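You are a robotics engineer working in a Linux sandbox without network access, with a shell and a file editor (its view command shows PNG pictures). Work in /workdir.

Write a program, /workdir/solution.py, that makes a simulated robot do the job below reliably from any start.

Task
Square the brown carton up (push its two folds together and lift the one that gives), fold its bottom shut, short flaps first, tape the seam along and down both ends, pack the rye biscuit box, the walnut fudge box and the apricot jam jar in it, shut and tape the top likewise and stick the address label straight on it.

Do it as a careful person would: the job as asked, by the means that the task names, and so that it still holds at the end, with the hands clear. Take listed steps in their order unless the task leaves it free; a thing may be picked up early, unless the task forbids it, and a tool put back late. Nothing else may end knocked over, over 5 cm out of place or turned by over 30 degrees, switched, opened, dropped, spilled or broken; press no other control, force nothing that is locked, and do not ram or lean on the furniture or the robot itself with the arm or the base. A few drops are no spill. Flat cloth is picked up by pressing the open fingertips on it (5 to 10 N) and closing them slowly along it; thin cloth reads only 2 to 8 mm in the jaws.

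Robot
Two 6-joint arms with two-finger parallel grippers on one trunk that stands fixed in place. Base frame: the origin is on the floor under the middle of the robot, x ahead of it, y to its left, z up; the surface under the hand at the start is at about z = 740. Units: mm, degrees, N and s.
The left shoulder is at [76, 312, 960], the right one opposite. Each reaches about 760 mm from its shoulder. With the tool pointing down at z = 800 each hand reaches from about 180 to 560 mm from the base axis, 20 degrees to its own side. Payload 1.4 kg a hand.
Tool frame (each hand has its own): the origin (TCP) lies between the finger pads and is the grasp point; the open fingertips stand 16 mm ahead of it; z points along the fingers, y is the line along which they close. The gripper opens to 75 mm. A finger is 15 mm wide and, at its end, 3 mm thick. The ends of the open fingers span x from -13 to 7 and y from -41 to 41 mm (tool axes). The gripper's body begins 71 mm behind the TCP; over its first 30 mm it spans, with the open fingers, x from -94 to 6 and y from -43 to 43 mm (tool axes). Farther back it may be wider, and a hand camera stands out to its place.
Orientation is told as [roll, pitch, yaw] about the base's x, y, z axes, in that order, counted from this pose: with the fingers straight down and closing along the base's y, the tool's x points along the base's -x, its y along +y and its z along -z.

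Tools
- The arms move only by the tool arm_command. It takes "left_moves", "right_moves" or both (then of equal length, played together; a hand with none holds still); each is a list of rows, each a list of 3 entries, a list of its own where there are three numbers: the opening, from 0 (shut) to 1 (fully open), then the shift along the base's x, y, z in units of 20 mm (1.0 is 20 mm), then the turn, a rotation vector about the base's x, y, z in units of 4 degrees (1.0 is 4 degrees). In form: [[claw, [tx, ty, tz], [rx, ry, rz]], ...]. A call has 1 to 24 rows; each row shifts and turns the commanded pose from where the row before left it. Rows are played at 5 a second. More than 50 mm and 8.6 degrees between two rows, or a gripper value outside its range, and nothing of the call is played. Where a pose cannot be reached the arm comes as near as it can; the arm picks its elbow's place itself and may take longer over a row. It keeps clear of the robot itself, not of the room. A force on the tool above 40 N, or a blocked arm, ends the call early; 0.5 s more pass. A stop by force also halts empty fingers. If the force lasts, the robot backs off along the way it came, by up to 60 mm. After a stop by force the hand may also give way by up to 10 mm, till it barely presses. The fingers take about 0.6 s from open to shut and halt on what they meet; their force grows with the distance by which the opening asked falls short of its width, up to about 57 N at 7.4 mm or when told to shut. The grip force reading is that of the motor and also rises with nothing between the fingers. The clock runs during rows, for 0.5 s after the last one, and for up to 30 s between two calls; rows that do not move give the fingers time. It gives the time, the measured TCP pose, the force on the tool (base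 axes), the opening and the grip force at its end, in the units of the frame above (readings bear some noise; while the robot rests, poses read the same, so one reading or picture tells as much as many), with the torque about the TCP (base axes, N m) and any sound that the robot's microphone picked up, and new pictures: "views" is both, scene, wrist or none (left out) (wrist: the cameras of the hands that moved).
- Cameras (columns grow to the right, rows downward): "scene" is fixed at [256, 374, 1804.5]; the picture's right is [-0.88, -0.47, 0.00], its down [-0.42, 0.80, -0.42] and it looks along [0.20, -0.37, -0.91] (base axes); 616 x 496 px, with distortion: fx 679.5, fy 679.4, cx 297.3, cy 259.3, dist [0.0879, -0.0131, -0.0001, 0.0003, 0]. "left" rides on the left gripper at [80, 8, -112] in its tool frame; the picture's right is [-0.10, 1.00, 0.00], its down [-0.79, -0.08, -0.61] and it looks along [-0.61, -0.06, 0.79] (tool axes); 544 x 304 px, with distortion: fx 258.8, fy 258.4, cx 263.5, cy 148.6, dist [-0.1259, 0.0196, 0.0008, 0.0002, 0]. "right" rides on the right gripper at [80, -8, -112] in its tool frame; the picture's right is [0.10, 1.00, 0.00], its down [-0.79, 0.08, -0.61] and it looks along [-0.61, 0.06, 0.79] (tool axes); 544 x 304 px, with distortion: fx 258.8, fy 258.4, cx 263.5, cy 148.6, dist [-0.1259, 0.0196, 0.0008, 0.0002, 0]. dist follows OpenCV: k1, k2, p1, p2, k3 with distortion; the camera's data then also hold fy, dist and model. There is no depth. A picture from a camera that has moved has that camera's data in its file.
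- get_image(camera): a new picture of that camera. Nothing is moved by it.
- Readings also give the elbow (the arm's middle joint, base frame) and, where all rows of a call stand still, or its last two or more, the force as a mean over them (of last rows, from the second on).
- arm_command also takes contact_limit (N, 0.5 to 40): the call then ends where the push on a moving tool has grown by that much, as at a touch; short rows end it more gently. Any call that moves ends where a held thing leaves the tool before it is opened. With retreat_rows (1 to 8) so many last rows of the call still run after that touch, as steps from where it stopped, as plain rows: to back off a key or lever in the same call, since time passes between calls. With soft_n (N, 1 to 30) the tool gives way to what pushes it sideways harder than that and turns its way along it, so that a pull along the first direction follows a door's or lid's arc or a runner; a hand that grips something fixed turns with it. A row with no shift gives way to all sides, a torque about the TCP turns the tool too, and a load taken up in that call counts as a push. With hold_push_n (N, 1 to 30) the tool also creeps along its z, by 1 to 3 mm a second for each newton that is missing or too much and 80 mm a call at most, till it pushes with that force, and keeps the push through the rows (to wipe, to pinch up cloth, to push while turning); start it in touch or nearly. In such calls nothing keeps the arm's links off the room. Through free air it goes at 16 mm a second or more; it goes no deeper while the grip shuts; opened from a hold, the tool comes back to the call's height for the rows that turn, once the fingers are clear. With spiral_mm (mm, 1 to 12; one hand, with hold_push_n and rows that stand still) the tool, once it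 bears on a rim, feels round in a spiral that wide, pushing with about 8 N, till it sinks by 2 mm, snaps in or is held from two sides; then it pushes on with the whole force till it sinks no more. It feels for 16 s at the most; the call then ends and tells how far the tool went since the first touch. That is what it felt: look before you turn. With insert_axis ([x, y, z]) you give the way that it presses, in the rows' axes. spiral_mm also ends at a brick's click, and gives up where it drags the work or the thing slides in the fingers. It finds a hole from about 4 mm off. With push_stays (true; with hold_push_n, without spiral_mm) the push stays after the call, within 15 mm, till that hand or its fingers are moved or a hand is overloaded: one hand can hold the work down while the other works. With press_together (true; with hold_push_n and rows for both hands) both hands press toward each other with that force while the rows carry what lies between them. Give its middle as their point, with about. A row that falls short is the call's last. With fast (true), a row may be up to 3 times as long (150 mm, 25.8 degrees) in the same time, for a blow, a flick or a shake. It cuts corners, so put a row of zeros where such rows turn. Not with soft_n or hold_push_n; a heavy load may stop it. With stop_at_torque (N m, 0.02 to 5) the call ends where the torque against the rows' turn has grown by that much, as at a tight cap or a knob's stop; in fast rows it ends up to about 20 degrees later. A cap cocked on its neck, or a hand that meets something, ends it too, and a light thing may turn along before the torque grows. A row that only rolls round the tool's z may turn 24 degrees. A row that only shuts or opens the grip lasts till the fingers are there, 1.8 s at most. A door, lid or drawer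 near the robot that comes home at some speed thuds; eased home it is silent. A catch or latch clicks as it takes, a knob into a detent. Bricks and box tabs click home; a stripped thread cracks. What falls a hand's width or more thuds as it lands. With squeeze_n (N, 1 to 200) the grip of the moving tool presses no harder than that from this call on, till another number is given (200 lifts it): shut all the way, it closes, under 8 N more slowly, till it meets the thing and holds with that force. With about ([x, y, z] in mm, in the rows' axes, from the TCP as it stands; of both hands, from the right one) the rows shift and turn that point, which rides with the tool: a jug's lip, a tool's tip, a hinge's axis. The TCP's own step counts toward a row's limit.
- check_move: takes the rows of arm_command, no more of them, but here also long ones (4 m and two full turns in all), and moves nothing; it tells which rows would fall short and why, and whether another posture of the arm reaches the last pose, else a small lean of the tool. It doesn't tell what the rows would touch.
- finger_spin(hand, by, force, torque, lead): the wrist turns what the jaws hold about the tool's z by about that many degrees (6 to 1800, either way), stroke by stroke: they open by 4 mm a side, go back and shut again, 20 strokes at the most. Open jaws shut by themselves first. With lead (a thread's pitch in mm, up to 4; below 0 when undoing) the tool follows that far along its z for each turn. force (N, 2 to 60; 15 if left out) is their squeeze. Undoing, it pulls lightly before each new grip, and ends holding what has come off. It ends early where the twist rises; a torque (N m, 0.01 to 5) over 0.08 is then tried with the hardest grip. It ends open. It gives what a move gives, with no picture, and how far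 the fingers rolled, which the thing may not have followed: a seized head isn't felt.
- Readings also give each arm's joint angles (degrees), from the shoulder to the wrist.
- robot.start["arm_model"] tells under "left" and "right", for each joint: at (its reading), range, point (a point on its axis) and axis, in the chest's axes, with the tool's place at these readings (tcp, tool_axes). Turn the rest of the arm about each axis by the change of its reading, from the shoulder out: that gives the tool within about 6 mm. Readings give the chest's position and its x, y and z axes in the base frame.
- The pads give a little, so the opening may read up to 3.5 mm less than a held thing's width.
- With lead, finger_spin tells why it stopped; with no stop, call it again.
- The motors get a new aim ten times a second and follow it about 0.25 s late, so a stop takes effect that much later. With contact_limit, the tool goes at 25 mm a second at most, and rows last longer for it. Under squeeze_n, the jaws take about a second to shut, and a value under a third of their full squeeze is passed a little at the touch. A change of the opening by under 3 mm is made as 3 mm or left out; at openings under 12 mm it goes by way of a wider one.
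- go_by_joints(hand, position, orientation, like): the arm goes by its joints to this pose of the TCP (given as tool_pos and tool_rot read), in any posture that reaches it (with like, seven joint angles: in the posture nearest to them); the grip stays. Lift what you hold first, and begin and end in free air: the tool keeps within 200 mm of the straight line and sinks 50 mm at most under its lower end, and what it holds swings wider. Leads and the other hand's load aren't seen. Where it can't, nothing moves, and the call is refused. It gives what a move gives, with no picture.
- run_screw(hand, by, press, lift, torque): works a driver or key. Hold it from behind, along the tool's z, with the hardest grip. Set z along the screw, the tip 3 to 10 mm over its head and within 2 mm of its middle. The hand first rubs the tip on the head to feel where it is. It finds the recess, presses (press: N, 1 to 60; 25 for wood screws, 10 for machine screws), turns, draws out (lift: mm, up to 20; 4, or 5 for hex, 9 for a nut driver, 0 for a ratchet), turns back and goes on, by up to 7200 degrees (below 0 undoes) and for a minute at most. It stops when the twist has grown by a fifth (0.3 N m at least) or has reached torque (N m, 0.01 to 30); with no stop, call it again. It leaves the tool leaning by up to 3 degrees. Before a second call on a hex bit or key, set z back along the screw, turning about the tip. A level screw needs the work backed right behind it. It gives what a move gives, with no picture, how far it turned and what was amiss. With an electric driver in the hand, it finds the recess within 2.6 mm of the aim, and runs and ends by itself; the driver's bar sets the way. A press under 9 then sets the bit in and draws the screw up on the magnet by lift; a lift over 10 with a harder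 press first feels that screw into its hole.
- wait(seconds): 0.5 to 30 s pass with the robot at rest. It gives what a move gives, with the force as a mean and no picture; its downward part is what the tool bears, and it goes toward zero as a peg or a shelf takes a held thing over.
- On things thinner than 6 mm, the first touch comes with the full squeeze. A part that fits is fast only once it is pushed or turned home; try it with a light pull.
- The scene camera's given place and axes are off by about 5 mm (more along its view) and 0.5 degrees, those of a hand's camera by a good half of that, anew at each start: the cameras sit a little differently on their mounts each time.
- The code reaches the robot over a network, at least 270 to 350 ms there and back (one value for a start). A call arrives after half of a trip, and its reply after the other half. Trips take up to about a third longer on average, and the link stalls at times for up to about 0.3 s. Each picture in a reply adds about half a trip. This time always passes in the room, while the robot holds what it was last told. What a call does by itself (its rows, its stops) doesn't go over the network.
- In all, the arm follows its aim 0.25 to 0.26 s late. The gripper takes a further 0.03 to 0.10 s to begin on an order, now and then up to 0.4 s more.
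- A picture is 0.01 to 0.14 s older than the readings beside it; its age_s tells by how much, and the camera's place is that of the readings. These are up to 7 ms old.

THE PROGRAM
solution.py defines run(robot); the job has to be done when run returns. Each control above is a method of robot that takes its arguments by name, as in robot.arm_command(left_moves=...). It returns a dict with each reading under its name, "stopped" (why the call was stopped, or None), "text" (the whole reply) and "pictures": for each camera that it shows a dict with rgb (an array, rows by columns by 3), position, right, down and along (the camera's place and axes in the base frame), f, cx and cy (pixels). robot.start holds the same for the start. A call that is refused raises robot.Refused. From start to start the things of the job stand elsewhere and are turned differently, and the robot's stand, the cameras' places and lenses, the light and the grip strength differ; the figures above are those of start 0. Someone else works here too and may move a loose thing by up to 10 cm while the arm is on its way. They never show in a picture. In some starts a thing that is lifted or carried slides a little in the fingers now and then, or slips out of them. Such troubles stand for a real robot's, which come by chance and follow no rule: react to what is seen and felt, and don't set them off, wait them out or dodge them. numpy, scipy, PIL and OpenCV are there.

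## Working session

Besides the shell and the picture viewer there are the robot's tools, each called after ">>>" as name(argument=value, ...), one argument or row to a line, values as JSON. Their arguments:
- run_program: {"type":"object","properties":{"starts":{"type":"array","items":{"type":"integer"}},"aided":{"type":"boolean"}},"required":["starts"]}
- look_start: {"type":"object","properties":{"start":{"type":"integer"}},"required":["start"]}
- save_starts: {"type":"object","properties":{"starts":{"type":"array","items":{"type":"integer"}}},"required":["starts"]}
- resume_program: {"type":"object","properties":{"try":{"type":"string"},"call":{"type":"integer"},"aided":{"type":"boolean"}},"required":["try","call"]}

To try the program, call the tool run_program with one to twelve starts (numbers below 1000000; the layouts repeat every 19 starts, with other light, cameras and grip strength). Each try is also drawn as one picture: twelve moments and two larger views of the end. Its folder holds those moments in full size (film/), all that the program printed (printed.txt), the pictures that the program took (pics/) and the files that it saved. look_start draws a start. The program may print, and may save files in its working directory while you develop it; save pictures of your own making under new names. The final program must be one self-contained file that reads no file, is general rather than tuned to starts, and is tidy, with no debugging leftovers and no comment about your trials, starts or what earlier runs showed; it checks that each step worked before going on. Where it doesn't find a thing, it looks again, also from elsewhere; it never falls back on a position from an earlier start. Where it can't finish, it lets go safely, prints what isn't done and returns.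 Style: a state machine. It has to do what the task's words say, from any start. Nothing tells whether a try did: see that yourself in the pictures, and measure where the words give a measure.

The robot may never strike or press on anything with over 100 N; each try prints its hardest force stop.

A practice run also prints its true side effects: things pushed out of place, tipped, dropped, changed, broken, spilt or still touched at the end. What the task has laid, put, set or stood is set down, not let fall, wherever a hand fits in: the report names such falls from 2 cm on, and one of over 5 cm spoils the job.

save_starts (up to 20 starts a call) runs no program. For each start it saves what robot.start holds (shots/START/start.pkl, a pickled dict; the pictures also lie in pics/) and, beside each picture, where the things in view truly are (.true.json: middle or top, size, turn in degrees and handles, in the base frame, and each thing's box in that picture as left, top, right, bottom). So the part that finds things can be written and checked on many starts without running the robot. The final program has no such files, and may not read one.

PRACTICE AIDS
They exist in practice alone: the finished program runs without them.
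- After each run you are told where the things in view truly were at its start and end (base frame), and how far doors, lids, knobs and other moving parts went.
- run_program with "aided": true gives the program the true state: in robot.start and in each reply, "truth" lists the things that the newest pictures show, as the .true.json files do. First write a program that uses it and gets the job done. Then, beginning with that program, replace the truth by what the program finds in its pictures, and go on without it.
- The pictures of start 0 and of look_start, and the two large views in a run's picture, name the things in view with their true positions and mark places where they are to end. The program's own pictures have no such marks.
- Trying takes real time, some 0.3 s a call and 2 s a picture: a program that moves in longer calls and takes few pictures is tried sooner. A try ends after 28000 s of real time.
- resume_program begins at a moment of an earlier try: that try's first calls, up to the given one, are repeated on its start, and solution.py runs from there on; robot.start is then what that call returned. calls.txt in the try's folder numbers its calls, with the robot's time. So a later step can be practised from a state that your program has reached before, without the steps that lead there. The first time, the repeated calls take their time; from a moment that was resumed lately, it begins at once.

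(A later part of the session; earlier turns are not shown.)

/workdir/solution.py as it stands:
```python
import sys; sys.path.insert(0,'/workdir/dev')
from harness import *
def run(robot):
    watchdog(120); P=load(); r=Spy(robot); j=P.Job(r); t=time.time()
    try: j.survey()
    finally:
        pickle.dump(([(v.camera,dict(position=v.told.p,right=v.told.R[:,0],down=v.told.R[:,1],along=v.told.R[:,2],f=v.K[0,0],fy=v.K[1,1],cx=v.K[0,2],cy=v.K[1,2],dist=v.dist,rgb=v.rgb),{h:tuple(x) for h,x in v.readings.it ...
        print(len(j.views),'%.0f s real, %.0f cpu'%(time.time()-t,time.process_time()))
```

```bash
cd /workdir; for f in fold col gun pinch lib; do echo "#### $f"; cat dev/$f.py; done
```

```text
#### fold
from col import *
class Box:
    """rim frame: s along the seam (toward the near end), o across (toward the left flap), z above the long hinges"""
    def __init__(k,C,T): k.C=V(*C); k.T=T; k.a=az(T); k.d=az(T-90); k.M=np.c_[k.a,k.d,Z]
    def at(k,s,o,z): return k.C+k.M@[s,o,z]
    def vec(k,s,o,z): return k.M@[s,o,z]
    def flap(k,name,A,r,t,off=2):
        """point on the outer face of a flap and the push that folds it"""
        n,e,D_,dz={'N':(k.a,k.d,101,-4),'F':(-k.a,k.d,101,-4),'L':(k.d,k.a,77,0),'R':(-k.d,k.a,77,0)}[name]
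        A=np.radians(A); u=Z*np.cos(A)-n*np.sin(A); w=n*np.cos(A)+Z*np.sin(A)
        return k.C+n*D_+Z*dz+e*t+u*r+w*off,-w
def touch(h,t,R,n,g=0,F=None,pt=None):
    p=t-R@(corner(R,n,g) if pt is None else pt)
    return (*(strained(h,p,R,[(F,t)]) if F is not None else (p,R)),g,p)
def crease(A,r): return np.interp(A,[-1,0,12,100],[0,0,340,420])/r
def pN(k,A,off=2,r=None,ff=1):
    r=r or np.interp(A,[50,90],[61,50]); t,n=k.flap('N',A,r,np.interp(A,[45,80],[-5,16]),off); R=rot(k.a,np.interp(A,[30,80],[0,6]))@frame(dirn(k.T+180,np.interp(A,[15,45,85],[22,32,44])),y=k.d); return touch('left',t,R,n,0,n*crease(A,r)*ff)
def RF(k,roll,pitch=70): return rot(np.cross(k.a,Z),roll)@frame(dirn(k.T-90,pitch),y=k.a)
def pF(k,A,off=2,r=60,ff=1):
    t,n=k.flap('F',A,r,np.interp(A,[35,70],[-5,-32]),off); R=RF(k,np.interp(A,[0,60],[12,20]),np.interp(A,[0,40,90],[42,50,67])); sg=np.sign(R[:,1]@k.a)
    return touch('right',t,R,n,1,n*crease(A,r)*ff,V(7,-sg*37.5,16))
def pFork(k,z,roll=0,F=(0,0,0),o=-36):
    R=RF(k,roll); sg=np.sign(R[:,1]@k.a); t=k.at(-38.5,o,z); p=t-R@V(7,-sg*38.5,16)
    return (*strained('right',p,R,[(k.vec(*F),k.at(0,o,z))]),1,p)
def pL(k,A,off=2,r=58,s=62,ff=1,F=(0,0,0)):
    t,n=k.flap('L',A,r,s,off); R=frame(k.vec(-.62,-.55,-.58),y=k.vec(0,.8,-.6)); return touch('left',t,R,n,0,n*crease(A,r)*ff+k.vec(*F))
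def pR(k,A,off=2,r=60,s=0,ff=1,F=(0,0,0)):
    t,n=k.flap('R',A,r,s,off); R=rot(np.cross(k.a,Z),15)@frame(dirn(k.T-90,np.interp(A,[15,45,90],[18,32,52])),y=k.a); return touch('right',t,R,n,0,n*crease(A,r)*ff+k.vec(*F))
def pHold(k,z,F=0,s=80,o=0,g=.8,pit=52):
    R=frame(dirn(k.T+180,pit),y=k.d); t=k.at(s,o,z); p=t-R@V(7,0,16); return (*strained('left',p,R,[(-Z*F,t)]),g,p)
def spread(k,long,w,z,f=0):
    """both closed hands inside, bearing outward on the top edges of two facing flaps; w: outward of the hinges"""
    if long: W=(('left',k.at(15,77+w,z),rot(k.a,18)@frame(dirn(k.T+180,58),y=k.d),k.d,V(-3,11,-12)),('right',k.at(15,-77-w,z),frame(dirn(k.T-90,52),y=k.a),-k.d,V(7,0,-12)))
    else: W=(('left',k.at(101+w,-10,z-4),frame(dirn(k.T+180,65),y=k.d),k.a,V(7,0,-12)),('right',k.at(-101-w,-10,z-4),frame(dirn(k.T-100,50),y=k.a),-k.a,V(-3,11,-12)))
    o={}
    for h,t,R,n,pt in W:
        pt=pt*[1,np.sign(R[:,1]@n),1]; o[h]=(*strained(h,t-R@pt,R,[(n*f,t)]),0)
    return o
def pPinch(k,A,pit,back=0,g=0,dz=-3,s=88,r=54,F=0):
    M=rot(k.a,PS*A); R=M@frame(dirn(k.T+180,pit),y=k.d); p=k.at(s,77,dz)+M@Z*r-R[:,2]*back; return (*strained('left',p,R,[(-k.d*F,p)]),g,p)
PS=-1
def chk(tag,k,f,L,R,no=()):
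    B=carton(k.C,k.a,f); HL=hand('left',*L[:3],skip=8); HR=hand('right',*R[:3],skip=8)
    print(tag,Q('left',*L),Q('right',*R),apart(HL,HR),'|',clear(HL,B,6,no),'|',clear(HR,B,6,no))
class Follow:
    """paths whose ends are checked against the readings; what is missing is added to the next ones"""
    def __init__(s,b): s.b=b; s.e={h:np.zeros(3) for h in HANDS}
    def path(s,gain=.6,lim=16,**W):
        kw={k:W.pop(k) for k in list(W) if k not in HANDS}
        r=s.b.path(**{h:[(w[0]+s.e[h],*w[1:3]) for w in x] for h,x in W.items()},**kw)
        for h,x in W.items():
            e=s.e[h]+gain*(x[-1][3]-s.b.pos(h)); s.e[h]=e*min(1,lim/max(np.linalg.norm(e),1e-6))
        return r
def pL(k,A,off=2,r=60,s=66,ff=1,F=(0,0,0),pit=45):
    t,n=k.flap('L',A,r,s,off); R=rot(k.a,PS*-14)@frame(dirn(k.T+180,pit),y=k.d); return touch('left',t,R,n,0,n*crease(A,r)*ff+k.vec(*F),V(7,0,16))
class Dev:
    def __init__(s,b,end='top'): s.b=b; s.end=end; s.k=s.see()
    def see(s):
        b=s.b; b.img(); t=b.T['brown carton']
        if s.end=='top': return Box(V(*t['centre'][:2],848)+76*az(t['yaw']-90),t['yaw'])
        C,a,th=box(b); return Box((*C[:2],922),np.degrees(np.arctan2(a[1],a[0])))
    def rep(s,tag,lim=28):
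        b=s.b; k=s.k; n=s.see(); N=zip('NFLR',('right','left','back','front') if s.end=='top' else ('left','right','back','front'))
        print(b.n,tag,*[I((b.pos(h)-k.C)@k.M)+'F'+I(b.F(h)@k.M) for h in HANDS],'box',I((n.C-k.C)@k.M),'%.0f'%(n.T-k.T),*[f"{c}{b.T[f'{x} {s.end} flap']['now']:.0f}" for c,x in N if f'{x} {s.end} flap' in b.fresh])
        if np.linalg.norm(n.C-k.C)>lim: raise SystemExit
if __name__=='__main__':
  for C,T in (((420,10,922),150),):
    k=Box(C,T)
    for lg in (1,0):
        for w,z in ((-8,115),(-8,80),(0,75),(40,64)):
            P=spread(k,lg,w,z); A=-32 if w>10 else 0; chk(f'sp{lg},{w},{z}',k,(0,0,A,A) if lg else (A,A,0,0),P['left'],P['right'])
    for A,B in ((0,0),(30,30),(50,40),(65,48),(80,55),(95,62),(95,75),(95,90)): chk(f'S{A},{B}',k,(A,B,-10,-10),pN(k,A,ff=0),pF(k,B,ff=0))
    chk('fork',k,(95,95,-10,-10),pN(k,95,r=35,ff=0),pFork(k,-6,8)); chk('fork',k,(95,95,-10,-10),pN(k,95,ff=0),pFork(k,-6,8))
    for A in (0,30,60,90): chk(f'L{A}',k,(95,95,A,0),pL(k,A,ff=0),pFork(k,-8))
    for A in (0,45,90): chk(f'R{A}',k,(90,90,90,A),pL(k,90,ff=0),pR(k,A,ff=0))
    chk('hold',k,(90,90,47,90),pHold(k,55),pR(k,90,ff=0)); chk('hold',k,(90,90,90,90),pHold(k,2),pR(k,90,ff=0))
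def give(h,p,R,t,F):
    s,Rs=strained(h,p,R,[(F,t)]); return -(s+Rs@R.T@(t-p)-t)
def look(h,eye,target,zmin=850,near=None):
    """tool pose that puts the hand camera at eye looking at target, the hand above zmin"""
    s=SIDE[h]; cp=V(80,8*s,-112); al=U(V(-.61,-.06*s,.79)); rt=V(-.1*s,1,0); rt=U(rt-al*(rt@al)); C=np.c_[rt,np.cross(al,rt),al]
    d=U(V(*target)-eye); best=None
    for r in range(0,360,10):
        x=U(rot(d,r)@np.cross(d,Z+.01)); R=np.c_[x,np.cross(d,x),d]@C.T; p=eye-R@cp
        low=min(v[:,2].min() for v in hand(h,p,R,1).values()); m=min(margin(h,p,R),20)+min(0,low-zmin)
        q=ik(h,p,R); m-=0 if q is None else abs(q[5])*.05
        if best is None or m>best[0]: best=(m,p,R)
    return best[1:],best[0]
#### col
from srch import *
from scipy.spatial import cKDTree
def cloud(h,g,skip=0):
    P={}; f=[]
    for z in np.r_[16:-72:-5.8]:
        if 16-z<skip: continue
        x0=np.interp(-z,[-16,42,65],[-13,-80,-94]); th=3+(16-z)*.27
        for x in np.linspace(x0,7,max(2,int((7-x0)/8))):
            for s in (1,-1): f+=[(x,s*g*37.5,z),(x,s*(g*37.5+th),z)]
    P['finger']=np.array(f)
    P['body']=np.array([(x,y,z) for x in np.linspace(-94,6,11) for y in np.linspace(-45,45,11) for z in (-71,-88)]+[(x,y,z) for x in (-90,-75) for y in (-20,0,20) for z in (-100,-115)])
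    P['neck']=np.array([(-44+32*np.cos(a),32*np.sin(a),z) for a in np.arange(0,6.28,.4) for z in range(-96,-205,-12)])
    s=SIDE[h]
    P['stalk']=np.array([(x,8*s+a,-112+c) for x in range(-10,75,8) for a in (-5,5) for c in (-5,5)])
    P['cam']=np.array([(80+a,8*s+b,-112+c) for a in (-15,0,15) for b in (-12,0,12) for c in (-15,0,15)])
    return P
def hand(h,p,R,g=0,skip=0):
    P={k:p+v@R.T for k,v in cloud(h,g or 0,skip).items()}; r=ik(h,p,R,True)
    if r is not None:
        k=r[1]; S=np.array([v for v in np.vstack([np.eye(3),-np.eye(3)])]+[U([a,b,c]) for a in (1,-1) for b in (1,-1) for c in (1,-1)])
        P['wrist']=np.vstack([k['w']+(k['j4']-k['w'])*t+36*S for t in np.linspace(0,1,5)])
        P['fore']=np.vstack([k['j4']+(k['el']-k['j4'])*t+34*S for t in np.linspace(0,1,14)])
    return P
def slab(o,u,v,th=3.5):
    """plate with corner o and edges u, v"""
    return o+u/2+v/2,np.c_[U(u),U(v),U(np.cross(u,v))],V(np.linalg.norm(u)/2,np.linalg.norm(v)/2,th/2)
def carton(C,a,f=(0,0,0,0),low=740):
    """C: middle of the rim at the long hinges; a: toward the near short wall; flaps near, far, left, right"""
    d=rot(Z,-90)@a; B={}
    for (k,n,t,D_,L,dz),A in zip((('N',a,d,101,148,-4),('F',-a,d,101,148,-4),('L',d,a,77,200,0),('R',-d,a,77,200,0)),f):
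        H=C+n*D_+Z*dz; B['w'+k]=slab(H-t*L/2,t*L,Z*(low-H[2]))
        if A is not None: B['f'+k]=slab(H-t*L/2,t*L,arc(H,n,A,75,0)-H)
    return B
def dist(P,b):
    d=np.abs((P-b[0])@b[1])-b[2]; return (np.linalg.norm(np.maximum(d,0),axis=1)+np.minimum(d.max(1),0)).min()
def clear(P,B,lim=12,no=()):
    o=sorted((dist(v,b),k,n) for k,v in P.items() for n,b in B.items() if (k,n) not in no and n not in no)
    return ' '.join(f'{k}-{n}:{d:.0f}' for d,k,n in o[:4] if d<lim)
def apart(A,B):
    o=min((cKDTree(v).query(w)[0].min(),k,n) for k,v in A.items() for n,w in B.items()); return f'{o[1]}/{o[2]}:{o[0]:.0f}'
def az(t): return V(np.cos(np.radians(t)),np.sin(np.radians(t)),0)
def dirn(t,pitch): return az(t)*np.cos(np.radians(pitch))-Z*np.sin(np.radians(pitch))
def Q(h,p,R,*_):
    q=ik(h,p,R); return 'NONE' if q is None else I(q)+f'm{margin(h,p,R):.0f}'
class Trim:
    """follows paths with the joints' give made up for"""
    def __init__(s,b): s.b=b; s.e={h:np.zeros(3) for h in HANDS}
    def path(s,gain=.8,lim=28,axes=(1,1,0),**W):
        kw={k:W.pop(k) for k in list(W) if k not in HANDS}
        r=s.b.path(**{h:[(w[0]+s.e[h],*w[1:]) for w in x] for h,x in W.items()},**kw)
        for h,x in W.items():
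            e=s.e[h]+gain*(x[-1][0]-s.b.pos(h))*axes; s.e[h]=e*min(1,lim/max(np.linalg.norm(e),1e-6))
        return r
def where(b):
    b.img(); b.angles(); C,a,th=box(b); return C,a,rot(Z,-90)@a,np.degrees(np.arctan2(a[1],a[0]))

def guard(b,tr):
    n=max(len(v) for v in tr.values()); w=(1e9,)
    for i in list(range(0,n,2))+[n-1]:
        H={h:np.vstack(list(hand(h,*(tr[h][min(i,len(tr[h])-1)] if h in tr else (*b.cmd[h],b.grip[h]))).values()))[::2] for h in HANDS}
        w=min(w,(cKDTree(H['left']).query(H['right'],distance_upper_bound=40)[0].min(),i))
    if w[0]<22: print(f'  [{b.n+1}] hands {w[0]:.0f} apart in row {w[1]}/{n}')
    if w[0]<4: raise SystemExit
Bot.guard=guard
def roller(b):
    """true roller centre and gun axes"""
    g=b.T['red tape gun']; Rg=b.ori('right')@D.T@rot(Z,180).T; c=V(*g['centre']); u=U(V(*g['handles'][0])-c); w=U(Rg@V(-94,-17,0)); n=np.cross(w,u)
    Rg=rm(np.degrees(n))@Rg; return c+Rg@V(141.5,-50.5,0),Rg
def strained(h,p,R,loads):
    q=ik(h,p,R); J=fk(h,q)[2]
    F=sum(f for f,_ in loads); T=sum(np.cross(at-p,f) for f,at in loads)
    return fk(h,q+np.degrees((J[:3].T@F+J[3:].T@T)/1000/KP))[:2]
class Gun:
    def __init__(s,b,C,a):
        s.b=b; s.C=C; s.a=a; s.d=rot(Z,-90)@a; s.M=np.c_[a,s.d,Z]; s.e=b.S.get('ge',np.zeros(3)); s.dR=b.S.get('gR',np.eye(3))
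    def pose(s,x,z,al,fa=0,fz=0,o=0):
        P=s.C+s.a*x+Z*z+s.d*o; g=G(s.a,al); p,R=tool(s.a,P,al)
        p,R=strained('right',p,R,[(s.a*fa+Z*fz,P),(4.5*Z,P+g@V(-120,45,0))])
        return P+s.e+s.dR@(p-P),s.dR@R,0
    def st(s,tag=''):
        b=s.b; b.img(); o,Rg=roller(b); al=np.degrees(np.arctan2(-Rg[:,0]@s.a,-Rg[2,0]))
        print(b.n,tag,I((o-s.C)@s.M),'al %.0f'%al,I(rv(Rg@G(s.a,al).T)@s.M),'F',I(b.F('right')@s.M),I(b.F('left')@s.M),'box',I((box(b)[0]-s.C)@s.M) if 'brown carton' in b.fresh else ''); return o,Rg
    def learn(s,x,z,al,n=2):
        for k in range(n):
            s.b.go(right=s.pose(x,z,al),v=15); o,Rg=s.st('learn')
            s.e=s.e+s.C+s.a*x+Z*z-o; s.dR=G(s.a,al)@Rg.T@s.dR; s.b.S.update(ge=s.e,gR=s.dR)
    def run(s,W,**kw):
        for w in W: s.b.go(right=s.pose(*w),**{'v':7,'w':3,**kw}); s.st(str(w))
def forkR(G0,d,th,off,F,phi=30,W=0):
    y=rot(d,th)@np.cross(Z,d); z=d*np.cos(np.radians(phi))+np.cross(y,d)*np.sin(np.radians(phi)); R=frame(z,y=y)
    t=G0-d*(79+off); p=t-R@V(-13,0,16)
    return (*strained('right',p,R,[(d*F+Z*W,t)]),1)
def forkL(G0,d,off,F,W=0):
    a=np.cross(Z,d); R=frame(-d*.66-Z*.48-a*.58,y=d+Z*-.6); t=G0+d*(79+off); p=t-R@V(7,-3,16)
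    return (*strained('left',p,R,[(-d*F+Z*W,t)]),0)
def corner(R,n,g=0):
    """the fingertip corner that leads along n (tool axes)"""
    m=R.T@n; return V(7 if m[0]>0 else -13,(3+37.5*g)*np.sign(m[1]),16)
def pivot(G0,d,off,F,W=0):
    a=np.cross(Z,d); o={}
    for h,n,R in (('left',-d,frame(-d*.66-Z*.48-a*.58,y=d+Z*-.6)),('right',d,frame(d*.8-Z*.5+a*.3,y=a))):
        t=G0-n*(79+off); o[h]=(*strained(h,t-R@corner(R,n),R,[(n*F+Z*W,t)]),0)
    return o
def inpose(C,a,s,o,z,pitch,tilt=0):
    """left hand over/in the carton: along the seam, tilted sideways (+: fingers point to +d)"""
    d=rot(Z,-90)@a; R=frame(-a*np.cos(np.radians(pitch))-Z*np.sin(np.radians(pitch)),y=d)
    return V(C[0],C[1],z)+a*s+d*o,rot(a,-tilt*np.sign(np.cross(a,Z)@d))@R
def pickpose(c,t,pitch,back,z):
    """left hand pointing along azimuth t, on a thing at c, 'back' mm past its middle"""
    return V(c[0],c[1],z)+az(t)*back,frame(dirn(t,pitch),y=az(t+90))
#### gun
from lib import *
D=rpy(0,0,0)
def G(t,al):
    a=np.radians(al); gx=-t*np.sin(a)-Z*np.cos(a); gz=np.cross(Z,t); return np.c_[gx,np.cross(gz,gx),gz]
def tool(t,P,al): g=G(t,al); return P+g@V(-175,33.5,-5),g@rot(Z,180)@D
def lookat(h,eye,target,roll=0):
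    """tool pose that puts the hand camera at eye looking at target"""
    s=SIDE[h]; cp=V(80,8*s,-112); al=V(-.61,-.06*s,.79); al/=np.linalg.norm(al); rt=V(-.1*s,1,0); rt-=al*(rt@al); rt/=np.linalg.norm(rt); C=np.c_[rt,np.cross(al,rt),al]
    d=V(*target)-eye; d/=np.linalg.norm(d); best=None
    for r in range(0,360,10):
        x=np.cross(d,Z+.01); x=rot(d,r)@x/np.linalg.norm(x); R=np.c_[x,np.cross(d,x),d]@C.T; p=eye-R@cp
        m=min(margin(h,p,R),15)+ (p[2]-eye[2])*.05
        if best is None or m>best[0]: best=(m,p,R)
    return best[1:]
def pics(run='last',n=6,cols=2,scale=1.0):
    import glob
    from sheet import sheet
    run=sorted(glob.glob('/workdir/runs/*'))[-1] if run=='last' else glob.glob(f'/workdir/runs/{run}*')[0]
    sheet(sorted(glob.glob(run+'/pics/*.png'))[-n:],'/workdir/v/a.png',cols,scale)
#### pinch
from gun import *
def hold(H,az,a,sg,r=52):
    d=rot(Z,az)@X; u=-d*np.cos(np.radians(a))+Z*np.sin(np.radians(a))
    return H+u*r,frame(-u,x=sg*np.cross(Z,d))
if __name__=='__main__':
  for sg in (1,-1):
    for H,az,a,r in ((V(298,-139,893),0,45,100),(V(298,-139,893),0,45,52),(V(298,-139,893),0,60,52),(V(360,-100,893),0,35,100),(V(360,-100,893),0,35,52),(V(330,-100,1000),0,70,52),(V(330,-100,1000),60,70,52),(V(380,-80,977),60,70,52),(V(440,25,921),60,75,52),(V(440,25,921),60,90,52)):
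        print(sg,H,az,a,r,ik('right',*hold(H,az,a,sg,r)))
#### lib
import numpy as np, pickle, json, warnings; warnings.simplefilter("ignore")
from kin import *
np.set_printoptions(precision=1,suppress=True,linewidth=200)
HANDS=('left','right')
def rv(R): return np.degrees(Rot.from_matrix(R).as_rotvec())
def rm(v): return Rot.from_rotvec(np.radians(v)).as_matrix()
def I(v): return '('+','.join(str(int(round(x))) for x in v)+')'
def V(*a): return np.array(a,float)
class Bot:
    def __init__(s,robot):
        s.r=robot; s.last=robot.start; s.n=0; s.verb=70; s.strict=True; s.T={}; s.grip={}; s.cmd={}; s.pics={}
        s.take(robot.start)
        for h in HANDS: s.sync(h); s.grip[h]=1. if s.last[h+'_finger_gap']>70 else 0.
        s.S={}
        try: s.cmd,s.grip,s.S,T=pickle.load(open(s.key(),'rb')); s.T={**T,**s.T}; print('state restored')
        except Exception: pass
    def key(s): return '/workdir/st/%.1f_%s_%s.pkl'%(s.last['time_s'],I(s.pos('left')),I(s.pos('right')))
    def keep(s): pickle.dump((s.cmd,s.grip,s.S,s.T),open(s.key(),'wb'))
    def take(s,r):
        if 'left_tool_pos' in r: s.last=r
        for t in r.get('truth') or []: s.T[t['name'].replace('brown carton ','')]=t
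        s.fresh={t['name'].replace('brown carton ','') for t in r.get('truth') or []}
        s.pics.update(r.get('pictures') or {})
        return r
    def pos(s,h): return V(*s.last[h+'_tool_pos'])
    def ori(s,h): return rpy(*s.last[h+'_tool_rot'])
    def F(s,h): return V(*s.last[h+'_ft_force'])
    def gap(s,h): return s.last[h+'_finger_gap']
    def sync(s,h): s.cmd[h]=(s.pos(h),s.ori(h))
    def show(s,tag='',hands=HANDS):
        o=f'[{s.n}] {tag}'
        for h in ([hands] if isinstance(hands,str) else hands): o+=f' |{h[0]} {I(s.pos(h))} e{I(s.pos(h)-s.cmd[h][0])} F{I(s.F(h))} g{s.gap(h):.0f}'
        print(o)
    def rows(s,tr,**kw):
        """tr: hand -> list of (p,R,grip)"""
        n=max(len(v) for v in tr.values()); r=None
        if hasattr(s,'guard'): s.guard(tr)
        for i in range(0,n,24):
            a={}
            for h,v in tr.items():
                v=v+[v[-1]]*(n-len(v)); rows=[]; p,R=s.cmd[h]
                for q,Q,g in v[i:i+24]:
                    rows.append([float(g),((q-p)/20).tolist(),(rv(Q@R.T)/4).tolist()]); p,R=q,Q
                    m=margin(h,q,Q)
                    if m<0: print('  LIMIT',h,q,to_rpy(Q),ik(h,q,Q)); raise SystemExit
                a[h+'_moves']=rows; s.cmd[h]=(p,R); s.grip[h]=g
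            r=s.take(s.r.arm_command(**a,**kw)); s.n+=1
            s.log(tr)
            odd=[l for l in r['text'].split('\n') if not l.startswith(('time_s','left_','right_','chest')) and 'joints allow' not in l and not l.startswith('stops so far')]
            if odd or r['stopped']: print(f'  [{s.n}] note',[l[:s.verb] for l in odd])
            if r['stopped']:
                for h in tr: s.sync(h)
                if s.strict and 'contact_limit' not in kw and 'stop_at_torque' not in kw:
                    s.keep(); s.show('STOP '+str(r['stopped'])[:150]); s.img(); raise SystemExit
                s.keep(); break
            for h in tr:
                if any(l.startswith(h+' hand out of reach') for l in odd): s.sync(h)
            s.keep()
        return r
    def log(s,tr):
        with open('log.jsonl','a') as f:
            for h in HANDS:
                f.write(json.dumps(dict(n=s.n,h=h,moved=h in tr,stopped=bool(s.last['stopped']),cp=s.cmd[h][0].tolist(),cr=to_rpy(s.cmd[h][1]).tolist(),p=s.last[h+'_tool_pos'],r=s.last[h+'_tool_rot'],q=s.last[h+'_joint angles'],F=s.last[h+'_ft_force'],T=s.last[h+'_wrist_torque']))+'\n')
    def go(s,left=None,right=None,v=30,w=7,hold=0,**kw):
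        return s.path(left=[left] if left is not None else None,right=[right] if right is not None else None,v=v,w=w,hold=hold,**kw)
    def path(s,left=None,right=None,v=30,w=7,hold=0,**kw):
        """waypoints (p,R[,grip]); None keeps"""
        W={h:x for h,x in (('left',left),('right',right)) if x is not None}
        cur={h:(*s.cmd[h],s.grip[h]) for h in W}; tr={h:[] for h in W}
        for k in range(max(len(x) for x in W.values())):
            nx={}
            for h in W:
                t=tuple(W[h][min(k,len(W[h])-1)])+(None,None)
                nx[h]=tuple(cur[h][j] if t[j] is None else (np.array(t[j],float) if j<2 else t[j]) for j in range(3))
            n=max(1,*[int(np.ceil(max(np.linalg.norm(nx[h][0]-cur[h][0])/v,np.linalg.norm(rv(nx[h][1]@cur[h][1].T))/w)-1e-6)) for h in W])
            for h in W:
                d=rv(nx[h][1]@cur[h][1].T)
                for i in range(1,n+1): tr[h].append((cur[h][0]+(nx[h][0]-cur[h][0])*i/n,rm(d*i/n)@cur[h][1],nx[h][2]))
            cur=nx
        for h in W: tr[h]+=[tr[h][-1]]*hold
        return s.rows(tr,**kw)
    def swing(s,left=None,right=None,v=35,w=8,**kw):
        W={h:x for h,x in (('left',left),('right',right)) if x is not None}
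        q={h:(ik(h,*s.cmd[h]),ik(h,*W[h][:2])) for h in W}
        for h in W:
            if margin(h,*W[h][:2])<0: print('swing LIMIT',h,q[h][1]); raise SystemExit
        n=1
        while True:
            tr={h:[fk(h,a+(c-a)*i/n)[:2] for i in range(n+1)] for h,(a,c) in q.items()}
            k=max(max(np.linalg.norm(B[0]-A[0])/v,np.linalg.norm(rv(B[1]@A[1].T))/w) for h in W for A,B in zip(tr[h],tr[h][1:]))
            if k<=1: break
            n=max(n+1,int(n*k))
        return s.rows({h:[(*x,W[h][2] if len(W[h])>2 else s.grip[h]) for x in tr[h][1:]] for h in W},**kw)
    def mv(s,h,p=None,R=None,g=None,**kw): return s.go(**{h:(p,R,g)},**kw)
    def by(s,h,d,**kw): return s.mv(h,s.cmd[h][0]+d,**kw)
    def jaw(s,h,g,**kw): return s.mv(h,g=g,hold=2,**kw)
    def img(s,c='scene'):
        r=s.take(s.r.get_image(camera=c)); s.n+=1; return r['pictures'][c]
    def wait(s,t): r=s.take(s.r.wait(seconds=t)); s.n+=1; s.keep(); return r
    def joints(s,h,p,R,**kw):
        r=s.take(s.r.go_by_joints(hand=h,position=[float(x) for x in p],orientation=to_rpy(R).tolist(),**kw)); s.n+=1; s.cmd[h]=(np.array(p,float),R); return r
    def angles(s,tag=''):
        o=[]
        for k in sorted(s.fresh):
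            t=s.T[k]
            if 'now' in t: o.append(f"{''.join(w[0] for w in k.split())}={t['now']:.0f}")
        c=s.T.get('brown carton')
        print('   ',tag,' '.join(o), I([*c['centre'],c['yaw'],c['tilt']]) if 'brown carton' in s.fresh else '')
```

```bash
cd /workdir; for f in x1 x2 x3 x4 z lay; do echo "#### $f"; cat dev/$f.py; done; ls runs | tr '\n' ' '; ls shots | tr '\n' ' '
```

```text
#### x1
from see import *
ims=[]
for run in ('086_start7','086_start2'):
    out,T=pickle.load(open(f'/workdir/runs/{run}/cal.pkl','rb'))
    for nm,w in (('label feeder',110),('red tape gun',190)):
        c=V(*T[nm]['centre']); S=[]
        for o in out:
            v=View(o['pic']); uv=v.project(c); d=np.linalg.norm(c-v.eye)
            if v.inside(uv,40) and uv[1]<150: S.append((d,v,uv))
        for d,v,uv in sorted(S,key=lambda s:s[0])[:2]:
            k=200/(w*260/d); ims.append(cv2.warpAffine(v.rgb,np.array([[k,0,200-k*uv[0]],[0,k,200-k*uv[1]]]),(400,400),flags=cv2.INTER_CUBIC))
ims=(ims+[ims[0]*0]*8)[:8]
cv2.imwrite('/workdir/v/a.png',np.vstack([np.hstack(ims[:4]),np.hstack(ims[4:])])[...,::-1])
# fingertips
for run in ('086_start7','086_start2'):
    out,T=pickle.load(open(f'/workdir/runs/{run}/cal.pkl','rb'))
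    for h in HANDS:
        O=[o for o in out if o['h']==h]; o=O[0]; v=View(o['pic']); m=np.max([cv2.GaussianBlur(x['pic']['rgb'].mean(2),(0,0),.7) for x in O[:6]],0)
        print(run,h,(v.eye-o['p'])@o['R'],o['pic']['f'],[v.project(o['p']+o['R']@V(7,s*39,16)) for s in (1,-1)])
        for s in (1,-1):
            uv=v.project(o['p']+o['R']@V(7,s*39,16)).astype(int); w=m[uv[1]-22:uv[1]+22,uv[0]-22:uv[0]+22]; dark=w<(np.percentile(w,3)+np.percentile(w,70))/2; r=np.nonzero(dark.sum(1)>=2)[0][0]
            print('   ',np.nonzero(dark[r+1])[0].mean()+uv[0]-22,r+uv[1]-22)
#### x2
import sys,pickle,time,numpy as np
exec(open('/workdir/src/a_arms.py').read()+open('/workdir/src/b_eyes.py').read())
np.set_printoptions(precision=1,suppress=True,linewidth=200)
class R_: pass
N={'flat carton':'brown carton','feeder':'label feeder','gun':'red tape gun',RYE:RYE,FUDGE:FUDGE,JAR:JAR}
import glob,json
from PIL import Image
def loadpic(f):
    d=json.load(open(f.replace('.png','.json'))); d['rgb']=np.array(Image.open(f).convert('RGB')); return d
for run in ('086_start7','086_start2'):
  for pick in (slice(0,5),slice(5,10),slice(0,16)):
    out,T=pickle.load(open(f'/workdir/runs/{run}/cal.pkl','rb')); r=R_(); r.start=pickle.load(open('/workdir/shots/7/start.pkl','rb')); A=Arms(r); W=World(A); t0=time.time()
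    park={'left':Pose(vec(330,540,960),DOWN,1),'right':Pose(vec(330,-540,960),DOWN,1)}
    v=View('scene',loadpic(sorted(glob.glob(f'/workdir/runs/{run}/pics/*scene.png'))[-1]),park)
    f=[W.locate(v,n,(20,20,8)) for n in N]
    for h in HANDS:
        Vs=[View(h,o['pic'],{**park,h:Pose(o['p'],o['R'],1)}) for o in out if o['h']==h][pick]; W.measure_fingertips(h,Vs)
        for v in Vs:
            W.observe(v,list(W.things))
            for n in N:
                if n not in W.things: W.locate(v,n,(20,20,8))
    print(run,f,'%.1fs'%(time.time()-t0))
    for k in W.slots: print('  ',k,W[k]-(vec(*T[N[k]]['centre'][:2],T[N[k]]['yaw']) if k in N else 0),W.spread(k))
#### x3
exec(open('/workdir/dev/x2.py').read().split('for run in')[0])
import collections
acc=collections.defaultdict(list)
for run in ('086_start7','086_start2'):
    out,T=pickle.load(open(f'/workdir/runs/{run}/cal.pkl','rb')); r=R_(); r.start=pickle.load(open('/workdir/shots/7/start.pkl','rb')); A=Arms(r); W=World(A); t0=time.time()
    park={'left':Pose(vec(330,540,960),DOWN,1),'right':Pose(vec(330,-540,960),DOWN,1)}
    for k in N: W.put(k,vec(*T[N[k]]['centre'][:2],T[N[k]]['yaw']),(.3,.3,.3))
    Vs=[View('scene',loadpic(sorted(glob.glob(f'/workdir/runs/{run}/pics/*scene.png'))[-1]),park)]
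    for h in HANDS:
        V=[View(h,o['pic'],{**park,h:Pose(o['p'],o['R'],1)}) for o in out if o['h']==h]; W.measure_fingertips(h,V); Vs+=V; print(h,W[h+' camera'])
    for v in Vs: W.observe(v,list(N))
    for k in list(W.slots)[:5]: print('  ',k,W[k])
    ims=[]
    for v in Vs:
        W.aim(v); B=[];nm=[]
        for k in N: b=MODELS[k](*W[k]); B+=b; nm+=[(k,i if len(b)<3 or k=='flat carton' else i//6) for i in range(len(b))]
        own,pl,n,outer=v.outline(B); P=points_on(B,own,pl); uv=v.project(P); E=v.evidence(uv,n,np.array([b.stuff for b in B])[own],outer,6); d=np.arange(-6,6.1,.5)
        for o,p,e,q in zip(own,pl,E,P):
            if e.max()>.4: acc[(v.camera=='scene',nm[o],tuple(np.where(np.abs(p)==1,p,0).astype(int).tolist()) if nm[o][0] in('flat carton','feeder') else 0)].append((e*d).sum()/e.sum()*norm(q-v.eye)/v.K[0,0])
        im=cv2.resize(v.rgb,None,fx=2,fy=2,interpolation=cv2.INTER_CUBIC)
        for p in uv: cv2.circle(im,tuple(int(x) for x in np.rint(p*2+.5)),1,(0,255,0),-1)
        ims.append(im[:400,140:940])
for k in sorted(acc,key=str):
    if len(acc[k])>15: print(k,len(acc[k]),'%.1f +- %.1f'%(np.median(acc[k]),np.std(acc[k])))
cv2.imwrite('/workdir/v/a.png',np.vstack([np.hstack([ims[i],ims[i+1]]) for i in (1,5,17,21)])[...,::-1])
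#### x4
import sys; sys.path.insert(0,'/workdir/dev')
from harness import *; from fake import Fake
P=load()
for n in range(19):
    r=Fake(n); j=P.Job(r); t=time.time()
    try: j.survey(); e=''
    except Exception as x: e=repr(x)
    print(n,np.round(r.start['left_tool_pos']),np.round(r.start['right_tool_pos']),j.world['flat carton'] if 'flat carton' in j.world.things else None,len(j.views),r.rows,'%.1f'%(time.time()-t),e)
#### z
import sys,glob,cv2,numpy as np
from cam import *
# zoomed crops of the last scene pictures round a point
run=sorted(glob.glob('/workdir/runs/*_start*'))[-1] if sys.argv[1]=='last' else glob.glob(f'/workdir/runs/{sys.argv[1]}*')[0]
idx=eval('np.s_[%s]'%sys.argv[2]); P=np.array(eval(sys.argv[3]),float); w=int(sys.argv[4]) if len(sys.argv)>4 else 110; cols=int(sys.argv[5]) if len(sys.argv)>5 else 3
F=sorted(glob.glob(run+'/pics/*scene.png'))[idx]; T=[]
for f in F:
    c=Cam.load(f); u,v=c.proj(P); k=200/w
    im=cv2.warpAffine(c.rgb,np.array([[k,0,200-k*u],[0,k,200-k*v]]),(400,400),flags=cv2.INTER_CUBIC); cv2.putText(im,f.split('/')[-1][:3],(4,14),0,.5,(255,255,0)); T.append(im)
while len(T)%cols: T.append(T[0]*0)
Image.fromarray(np.vstack([np.hstack(T[i:i+cols]) for i in range(0,len(T),cols)])).save('/workdir/v/a.png')
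#### lay
import json,glob,numpy as np
def truth(n):
    T={}
    for f in sorted(glob.glob(f'/workdir/shots/{n}/pics/*.true.json')):
        for t in json.load(open(f))['things']: T.setdefault(t['name'].replace('brown carton ',''),t)
    return T
if __name__=='__main__':
  for n in range(19):
    T=truth(n); o=f'{n:2d}'
    for k in ('brown carton','rye biscuit box','walnut fudge box','apricot jam jar','label feeder','red tape gun'):
        t=T.get(k); o+=' | '+(f"{t['centre'][0]:.0f},{t['centre'][1]:.0f},{t['yaw']:.0f}" if t else '-')
    o+=' | '+str([ (k[:7],[round(x) for x in t['centre'][:2]],t['yaw']) for k,t in T.items() if 'leaf' in k or 'board' in k or 'guide' in k])
    print(o)
002_start7 003_start7 004_start7 005_start7 006_start7 007_start7 008_start7 009_start7 010_start7 011_start7 012_start7 013_start7 014_start7 015_start7 016_start7 017_start7 018_start7 019_start7 020_start7 021_start7 022_start7 023_start7 024_start7 025_start7 026_start7 027_start7 028_start7 029_start7 030_start7 031_start7 032_start7 033_start7 034_start7 035_start7 036_start7 037_start7 038_start7 039_start7 040_start7 041_start7 042_start7 043_start7 044_start7 045_start7 046_start7 047_start7 048_start7 049_start7 050_start7 051_start7 052_start7 053_start7 054_start7 055_start7 056_start7 057_start7 058_start7 059_start7 060_start7 061_start7 062_start7 063_start7 064_start7 065_start7 066_start7 067_start7 068_start7 069_start7 070_start7 071_start7 072_start7 073_start7 074_start7 075_start7 076_start7 077_start7 078_start7 079_start7 080_start7 081_start7 082_start7 083_start7 084_start7 085_start2 085_start7 086_start2 086_start7 087_start2 087_start7 088_start1 088_start14 088_start15 088_start17 088_start7 0 1 10 11 12 13 14 15 16 17 18 2 3 4 5 6 7 8 9 
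```

```bash
cd /workdir; for r in 012 019 020 032 033 034 038 046; do echo "#### $r $(head -c 300 runs/${r}_start7/calls.txt | head -2 | tr '\n' ' ')"; cat runs/${r}_start7/solution.py | grep -v '^import\|^from'; done
```

```text
#### 012 1 1.9 s arm_command 2 4.4 s arm_command 
def run(robot):
    b=Bot(robot); b.verb=25; D=rpy(0,0,0)
    b.go(left=(V(359,90,830),D,0),right=(V(359,-190,830),D,0))
    b.go(left=(V(359,90,757),D),right=(V(359,-190,761),D),v=10); b.show()
    b.go(left=(V(335,60,757),D),right=(V(335,-220,761),D),v=8); b.show()
    b.go(left=(V(335,60,830),D),right=(V(335,-220,830),D)); b.img(); b.angles()
    c=V(*b.T['brown carton']['centre']); Y0=c[1]-25
    RL=rpy(-33,0,0); RR=rpy(24,0,0); x=c[0]-15
    tip=lambda t,R: t-R@V(0,0,16)+V(0,Y0,0)
    tl=V(x,140,742); tr=V(x,-240,742)
    b.go(left=(tip(tl+V(0,0,60),RL),RL,0),right=(tip(tr+V(0,0,60),RR),RR,0))
    z={'left':741,'right':742}
    def pose(f,th):
        t=np.radians(th)
        a=V(x,127-f*.15,z['left']+1); c=V(x,-77-150*np.cos(t)+f*.15,z['right']+2+150*np.sin(t)-max(0,th-20)*.2)
        return loaded('left',tip(a,RL),RL,V(0,-f,-f*.15),a+V(0,Y0,0)),loaded('right',tip(c,RR),RR,V(0,f,0),c+V(0,Y0,0))
    def push(L):
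        P=[pose(*x) for x in L]; b.path(left=[p[0] for p in P],right=[p[1] for p in P],v=7,w=3); b.img(); b.show(L[-1]); b.angles()
    b.go(left=(tip(V(x,136,742),RL),RL),right=(tip(V(x,-236,749),RR),RR),v=12); b.show()
    push([(0,2),(10,2)])
    push([(12,5),(12,10),(10,15),(6,22)])
    push([(4,30),(3,45),(2,60)])
    push([(1,75),(1,90)])
    def rel(tag,y=-190):
        p=b.cmd['right'][0]
        b.mv('right',V(x,y+Y0,p[2]),v=8); b.img(); b.angles(tag+' released'); b.wait(10); b.img(); b.angles('10 s')
    push([(0,100)])
    rel('100')
#### 019 1 1.9 s arm_command 2 4.4 s arm_command 
def run(robot):
    b=Bot(robot); b.verb=25; D=rpy(0,0,0)
    RL=rpy(-33,0,0); RR=rpy(24,0,0); x=340; G=44
    tip=lambda t,R: t-R@V(0,0,16)
    def pose(y1,th,dz=0):
        t=np.radians(th); c=V(x,y1-200-150*np.cos(t),745+150*np.sin(t)) # top of fold 2
        low=V(0,-3-12/np.tan(t)*0+12*np.cos(t)/np.sin(t),-12+dz)
        return (tip(V(x,y1+3,748),RL),RL),(c+low-RR@V(0,-G/2,16),RR,G/75)
    b.mv('right',V(x-10,-240,900)); b.mv('left',*pose(112,48)[0])
    b.mv('right',pose(112,48)[1][0]+V(0,-10,30),RR,G/75,v=15);b.mv('right',pose(112,48)[1][0]+V(0,-10,0),v=15)
    P=[pose(112-(th-48)/42*120,th) for th in range(48,91,6)]
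    b.path(left=[p[0] for p in P],right=[p[1] for p in P],v=8); b.img(); b.show(); b.angles()
    b.mv('right',*pose(-8,100)[1],v=6); b.img(); b.show(); b.angles()
    b.mv('right',*pose(-8,100,-8)[1],v=6); b.img(); b.show(); b.angles()
    b.by('left',V(0,110,50),v=15); b.mv('left',V(x,280,900),D); b.img(); b.angles('left away')
    for top in (130,140,150):
        b.path(right=[pose(-8,t,-8)[1] for t in np.arange(100,top+1,5)],v=8); b.img(); b.show(top,'right'); b.angles()
        b.path(right=[pose(-8,t,-4)[1] for t in range(top,99,-5)],v=8); b.img(); b.angles('back')
        b.path(right=[pose(-8,t,0)[1] for t in range(100,74,-5)],v=8); b.img(); b.angles('back')
        b.path(right=[pose(-8,t,-8)[1] for t in range(75,101,5)],v=8);
#### 020 1 1.9 s arm_command 2 4.4 s arm_command 
def run(robot):
    b=Bot(robot); b.verb=25; D=rpy(0,0,0)
    RL=rpy(-33,0,0); RR=rpy(24,0,0); x=340; G=44; b.grip['right']=G/75
    tip=lambda t,R: t-R@V(0,0,16)
    def pose(th,dz=0,y1=-8):
        t=np.radians(th); c=V(x,y1-200-150*np.cos(t),745+150*np.sin(t)) # top of fold 2
        low=V(0,-3+12*np.cos(t)/np.sin(t),-12+dz)
        return (c+low-RR@V(0,-G/2,16),RR,G/75)
    b.img(); b.angles()
    lo=100
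    for hold in (0,0,20,0):
        b.path(right=[pose(t,-8) for t in np.arange(lo,136,5)],v=8); b.img(); b.show(hold,'right'); b.angles()
        if hold: b.wait(hold)
        b.path(right=[pose(t,0) for t in range(135,99,-5)]+[pose(t,3) for t in range(100,69,-5)],v=8); b.img(); b.angles('back')
        b.wait(5); b.img(); b.angles('5 s')
        lo=int(b.T['right wall']['now'])
        b.path(right=[pose(t,3) for t in range(70,lo+1,5)]+[pose(lo+3,-8)],v=8);
#### 032 1 1.9 s arm_command 2 4.4 s arm_command 
def run(robot):
    b=Bot(robot); b.verb=200
    b.show(); b.img(); b.angles()
    H=V(298,-139,893)
    b.by('right',V(0,-25,10),v=10); b.by('right',V(0,0,80))
    p,R=hold(H,0,45,-1)
    b.swing(right=(V(215,-139,975),R,1)) if margin('right',V(215,-139,975),R)>0 else print(ik('right',V(215,-139,975),R))
    b.mv('right',V(222,-139,918)); b.img(); b.angles()
    b.mv('right',V(245,-139,895),v=10); b.mv('right',p,v=10); b.img(); b.angles()
    b.mv('right',g=.5); b.mv('right',g=.25); b.jaw('right',0); b.show(); b.img(); b.angles()
    b.mv('right',*hold(V(320,-120,950),0,60,-1),v=15); b.img(); b.angles()
    b.mv('right',*hold(V(330,-100,1010),0,70,-1),v=15); b.img(); b.angles(); b.show()
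    print(b.T['brown carton'],b.T['back bottom flap'])
#### 033 1 1.9 s arm_command 2 4.4 s arm_command 
def run(robot):
    b=Bot(robot); b.verb=200; b.grip['right']=0
    az=45; d=rot(Z,az)@X; C=V(430,-20,0); P=C-75*d+V(0,0,740)
    b.mv('right',*hold(P+V(0,0,262)-5*d,az,70,-1),v=15,w=4); b.img(); b.angles(); print(b.T['back bottom flap']['pivot'])
    for ps,a in ((55,72),(65,75),(75,78),(85,80),(92,80)):
        s,c=np.sin(np.radians(ps)),np.cos(np.radians(ps))
        H=P+d*(-181*c+152*s)+Z*(181*s+152*max(c,0)+4)
        print(H,ik('right',*hold(H,az,a,-1)))
        b.mv('right',*hold(H,az,a,-1),v=8); b.img(); b.angles(); print(b.T['back bottom flap']['pivot'])
    b.jaw('right',.5); b.by('right',V(0,0,55)-10*d); b.img(); b.angles()
#### 034 1 1.9 s arm_command 2 4.4 s arm_command 
def run(robot):
    b=Bot(robot); b.verb=200; b.grip['right']=0
    az=45; d=rot(Z,az)@X
    p=b.pos('right'); R=hold(p,az,74,-1)[1]
    b.mv('right',p+d*20-Z*14,R,v=6); b.img(); b.angles(); print(b.T['back bottom flap']['pivot'])
    b.jaw('right',.6); b.img(); b.angles()
    b.mv('right',b.cmd['right'][0]-R[:,2]*50,hold(p,az,62,-1)[1],v=15); b.img(); b.angles()
    b.swing(right=(V(330,-300,1000),rpy(0,-20,0))); b.img(); b.angles()
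    for k in ('front','back','left','right'): print(k,b.T.get(k+' bottom flap'))
#### 038 1 1.9 s arm_command 2 4.4 s arm_command 
def run(robot):
    b=Bot(robot); b.verb=200; b.grip['right']=0
    b.mv('right',*hold_(V(410,-10,945),0,76),v=12,w=4); b.img(); b.angles()
    p,R=b.cmd['right']
    b.mv('right',p+X*15-Z*20,R,v=6); b.img(); b.angles()
    b.jaw('right',.6)
    b.mv('right',b.cmd['right'][0]-R[:,2]*50,hold_(p,0,62)[1],v=15)
    b.swing(right=(V(330,-300,1000),rpy(0,-20,0))); b.img(); b.angles()
    C,a,th=box(b); print(C,a,th); C[2]=918
    N={'left':a,'right':-a}; H={h:C+101*N[h] for h in HANDS}
    def P(h,a,off=7,r=58): return tip(arc(H[h],N[h],a,r,off),fork(N[h],np.interp(a,[0,60,125],[50,40,15]),1),1)
    for h in HANDS:
        for A in (0,60,125): print(h,A,ik(h,*P(h,A)[:2]))
    b.swing(left=P('left',0,50),right=P('right',0,50)); b.go(right=P('right',0,25),left=P('left',0,25)); b.img()
    b.go(right=P('right',0),left=P('left',0),v=5); b.img(); b.angles()
    for a0,a1 in ((0,15),(15,30),(30,60),(60,90),(90,110),(110,125)):
        b.path(**{h:[P(h,a) for a in np.arange(a0,a1+1,5)] for h in HANDS},v=10); b.show(a1); b.img(); b.angles()
    b.path(**{h:[P(h,a) for a in np.arange(125,20,-15)] for h in HANDS}); b.go(**{h:P(h,0,25) for h in HANDS}); b.img(); b.angles()
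def hold_(H,az,a):
    from pinch import hold
    return hold(H,az,a,-1)
#### 046 1 1.9 s arm_command 2 4.4 s arm_command 
def run(robot):
    b=Bot(robot); b.verb=200
    H=V(420,23,922)
    b.swing(left=(V(330,280,1010),rpy(0,-20,0)))
    d=rot(Z,15)@X; R=hold(H,15,72,-1)[1]; p=H+Z*55+d*2
    b.swing(right=(V(370,-100,1050),hold(H,15,55,-1)[1],.8)); b.swing(right=(p+Z*45-d*8,hold(H,15,64,-1)[1],.8)); b.mv('right',p,R,v=10); b.mv('right',g=.3); b.jaw('right',0); b.img(); b.angles(); b.show()
    C=V(425,-20,922)
    b.mv('right',C+70*rot(Z,60)@X+Z*53,hold(H,60,74,-1)[1],v=10,w=3); b.img(); b.angles()
    b.jaw('right',.6); p,R=b.cmd['right']; b.mv('right',p-R[:,2]*50,hold(H,60,58,-1)[1],v=15); b.swing(right=(V(330,-280,1030),rpy(0,-30,0),0))
    b.img(); b.angles(); C,a,th=box(b); d=rot(Z,-90)@a; print(C,a,th)
    N={'left':d,'right':-d}; H={h:C+77*N[h] for h in HANDS}
    def P(h,A,off=3,r=54):
        n=N[h]; t=-a; R=lean(-Z-n*np.tan(np.radians(np.interp(A,[0,30,90],[55,50,35])))+(.6 if h=='left' else .2)*t)
        return tip(arc(H[h],n,A,r,off),R,0)
    for h in HANDS:
        for A in (0,60,90): print(h,A,ik(h,*P(h,A)[:2]))
    b.swing(left=P('left',0,40),right=P('right',0,35)); b.go(right=P('right',0,20),left=P('left',0,20))
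    b.go(right=P('right',0),left=P('left',0),v=5); b.img(); b.angles()
    for a0,a1 in ((0,15),(15,30),(30,45),(45,60),(60,80),(80,95)):
        b.path(**{h:[P(h,a) for a in np.arange(a0,a1+1,5)] for h in HANDS},v=10); b.show(a1); b.img(); b.angles()
```

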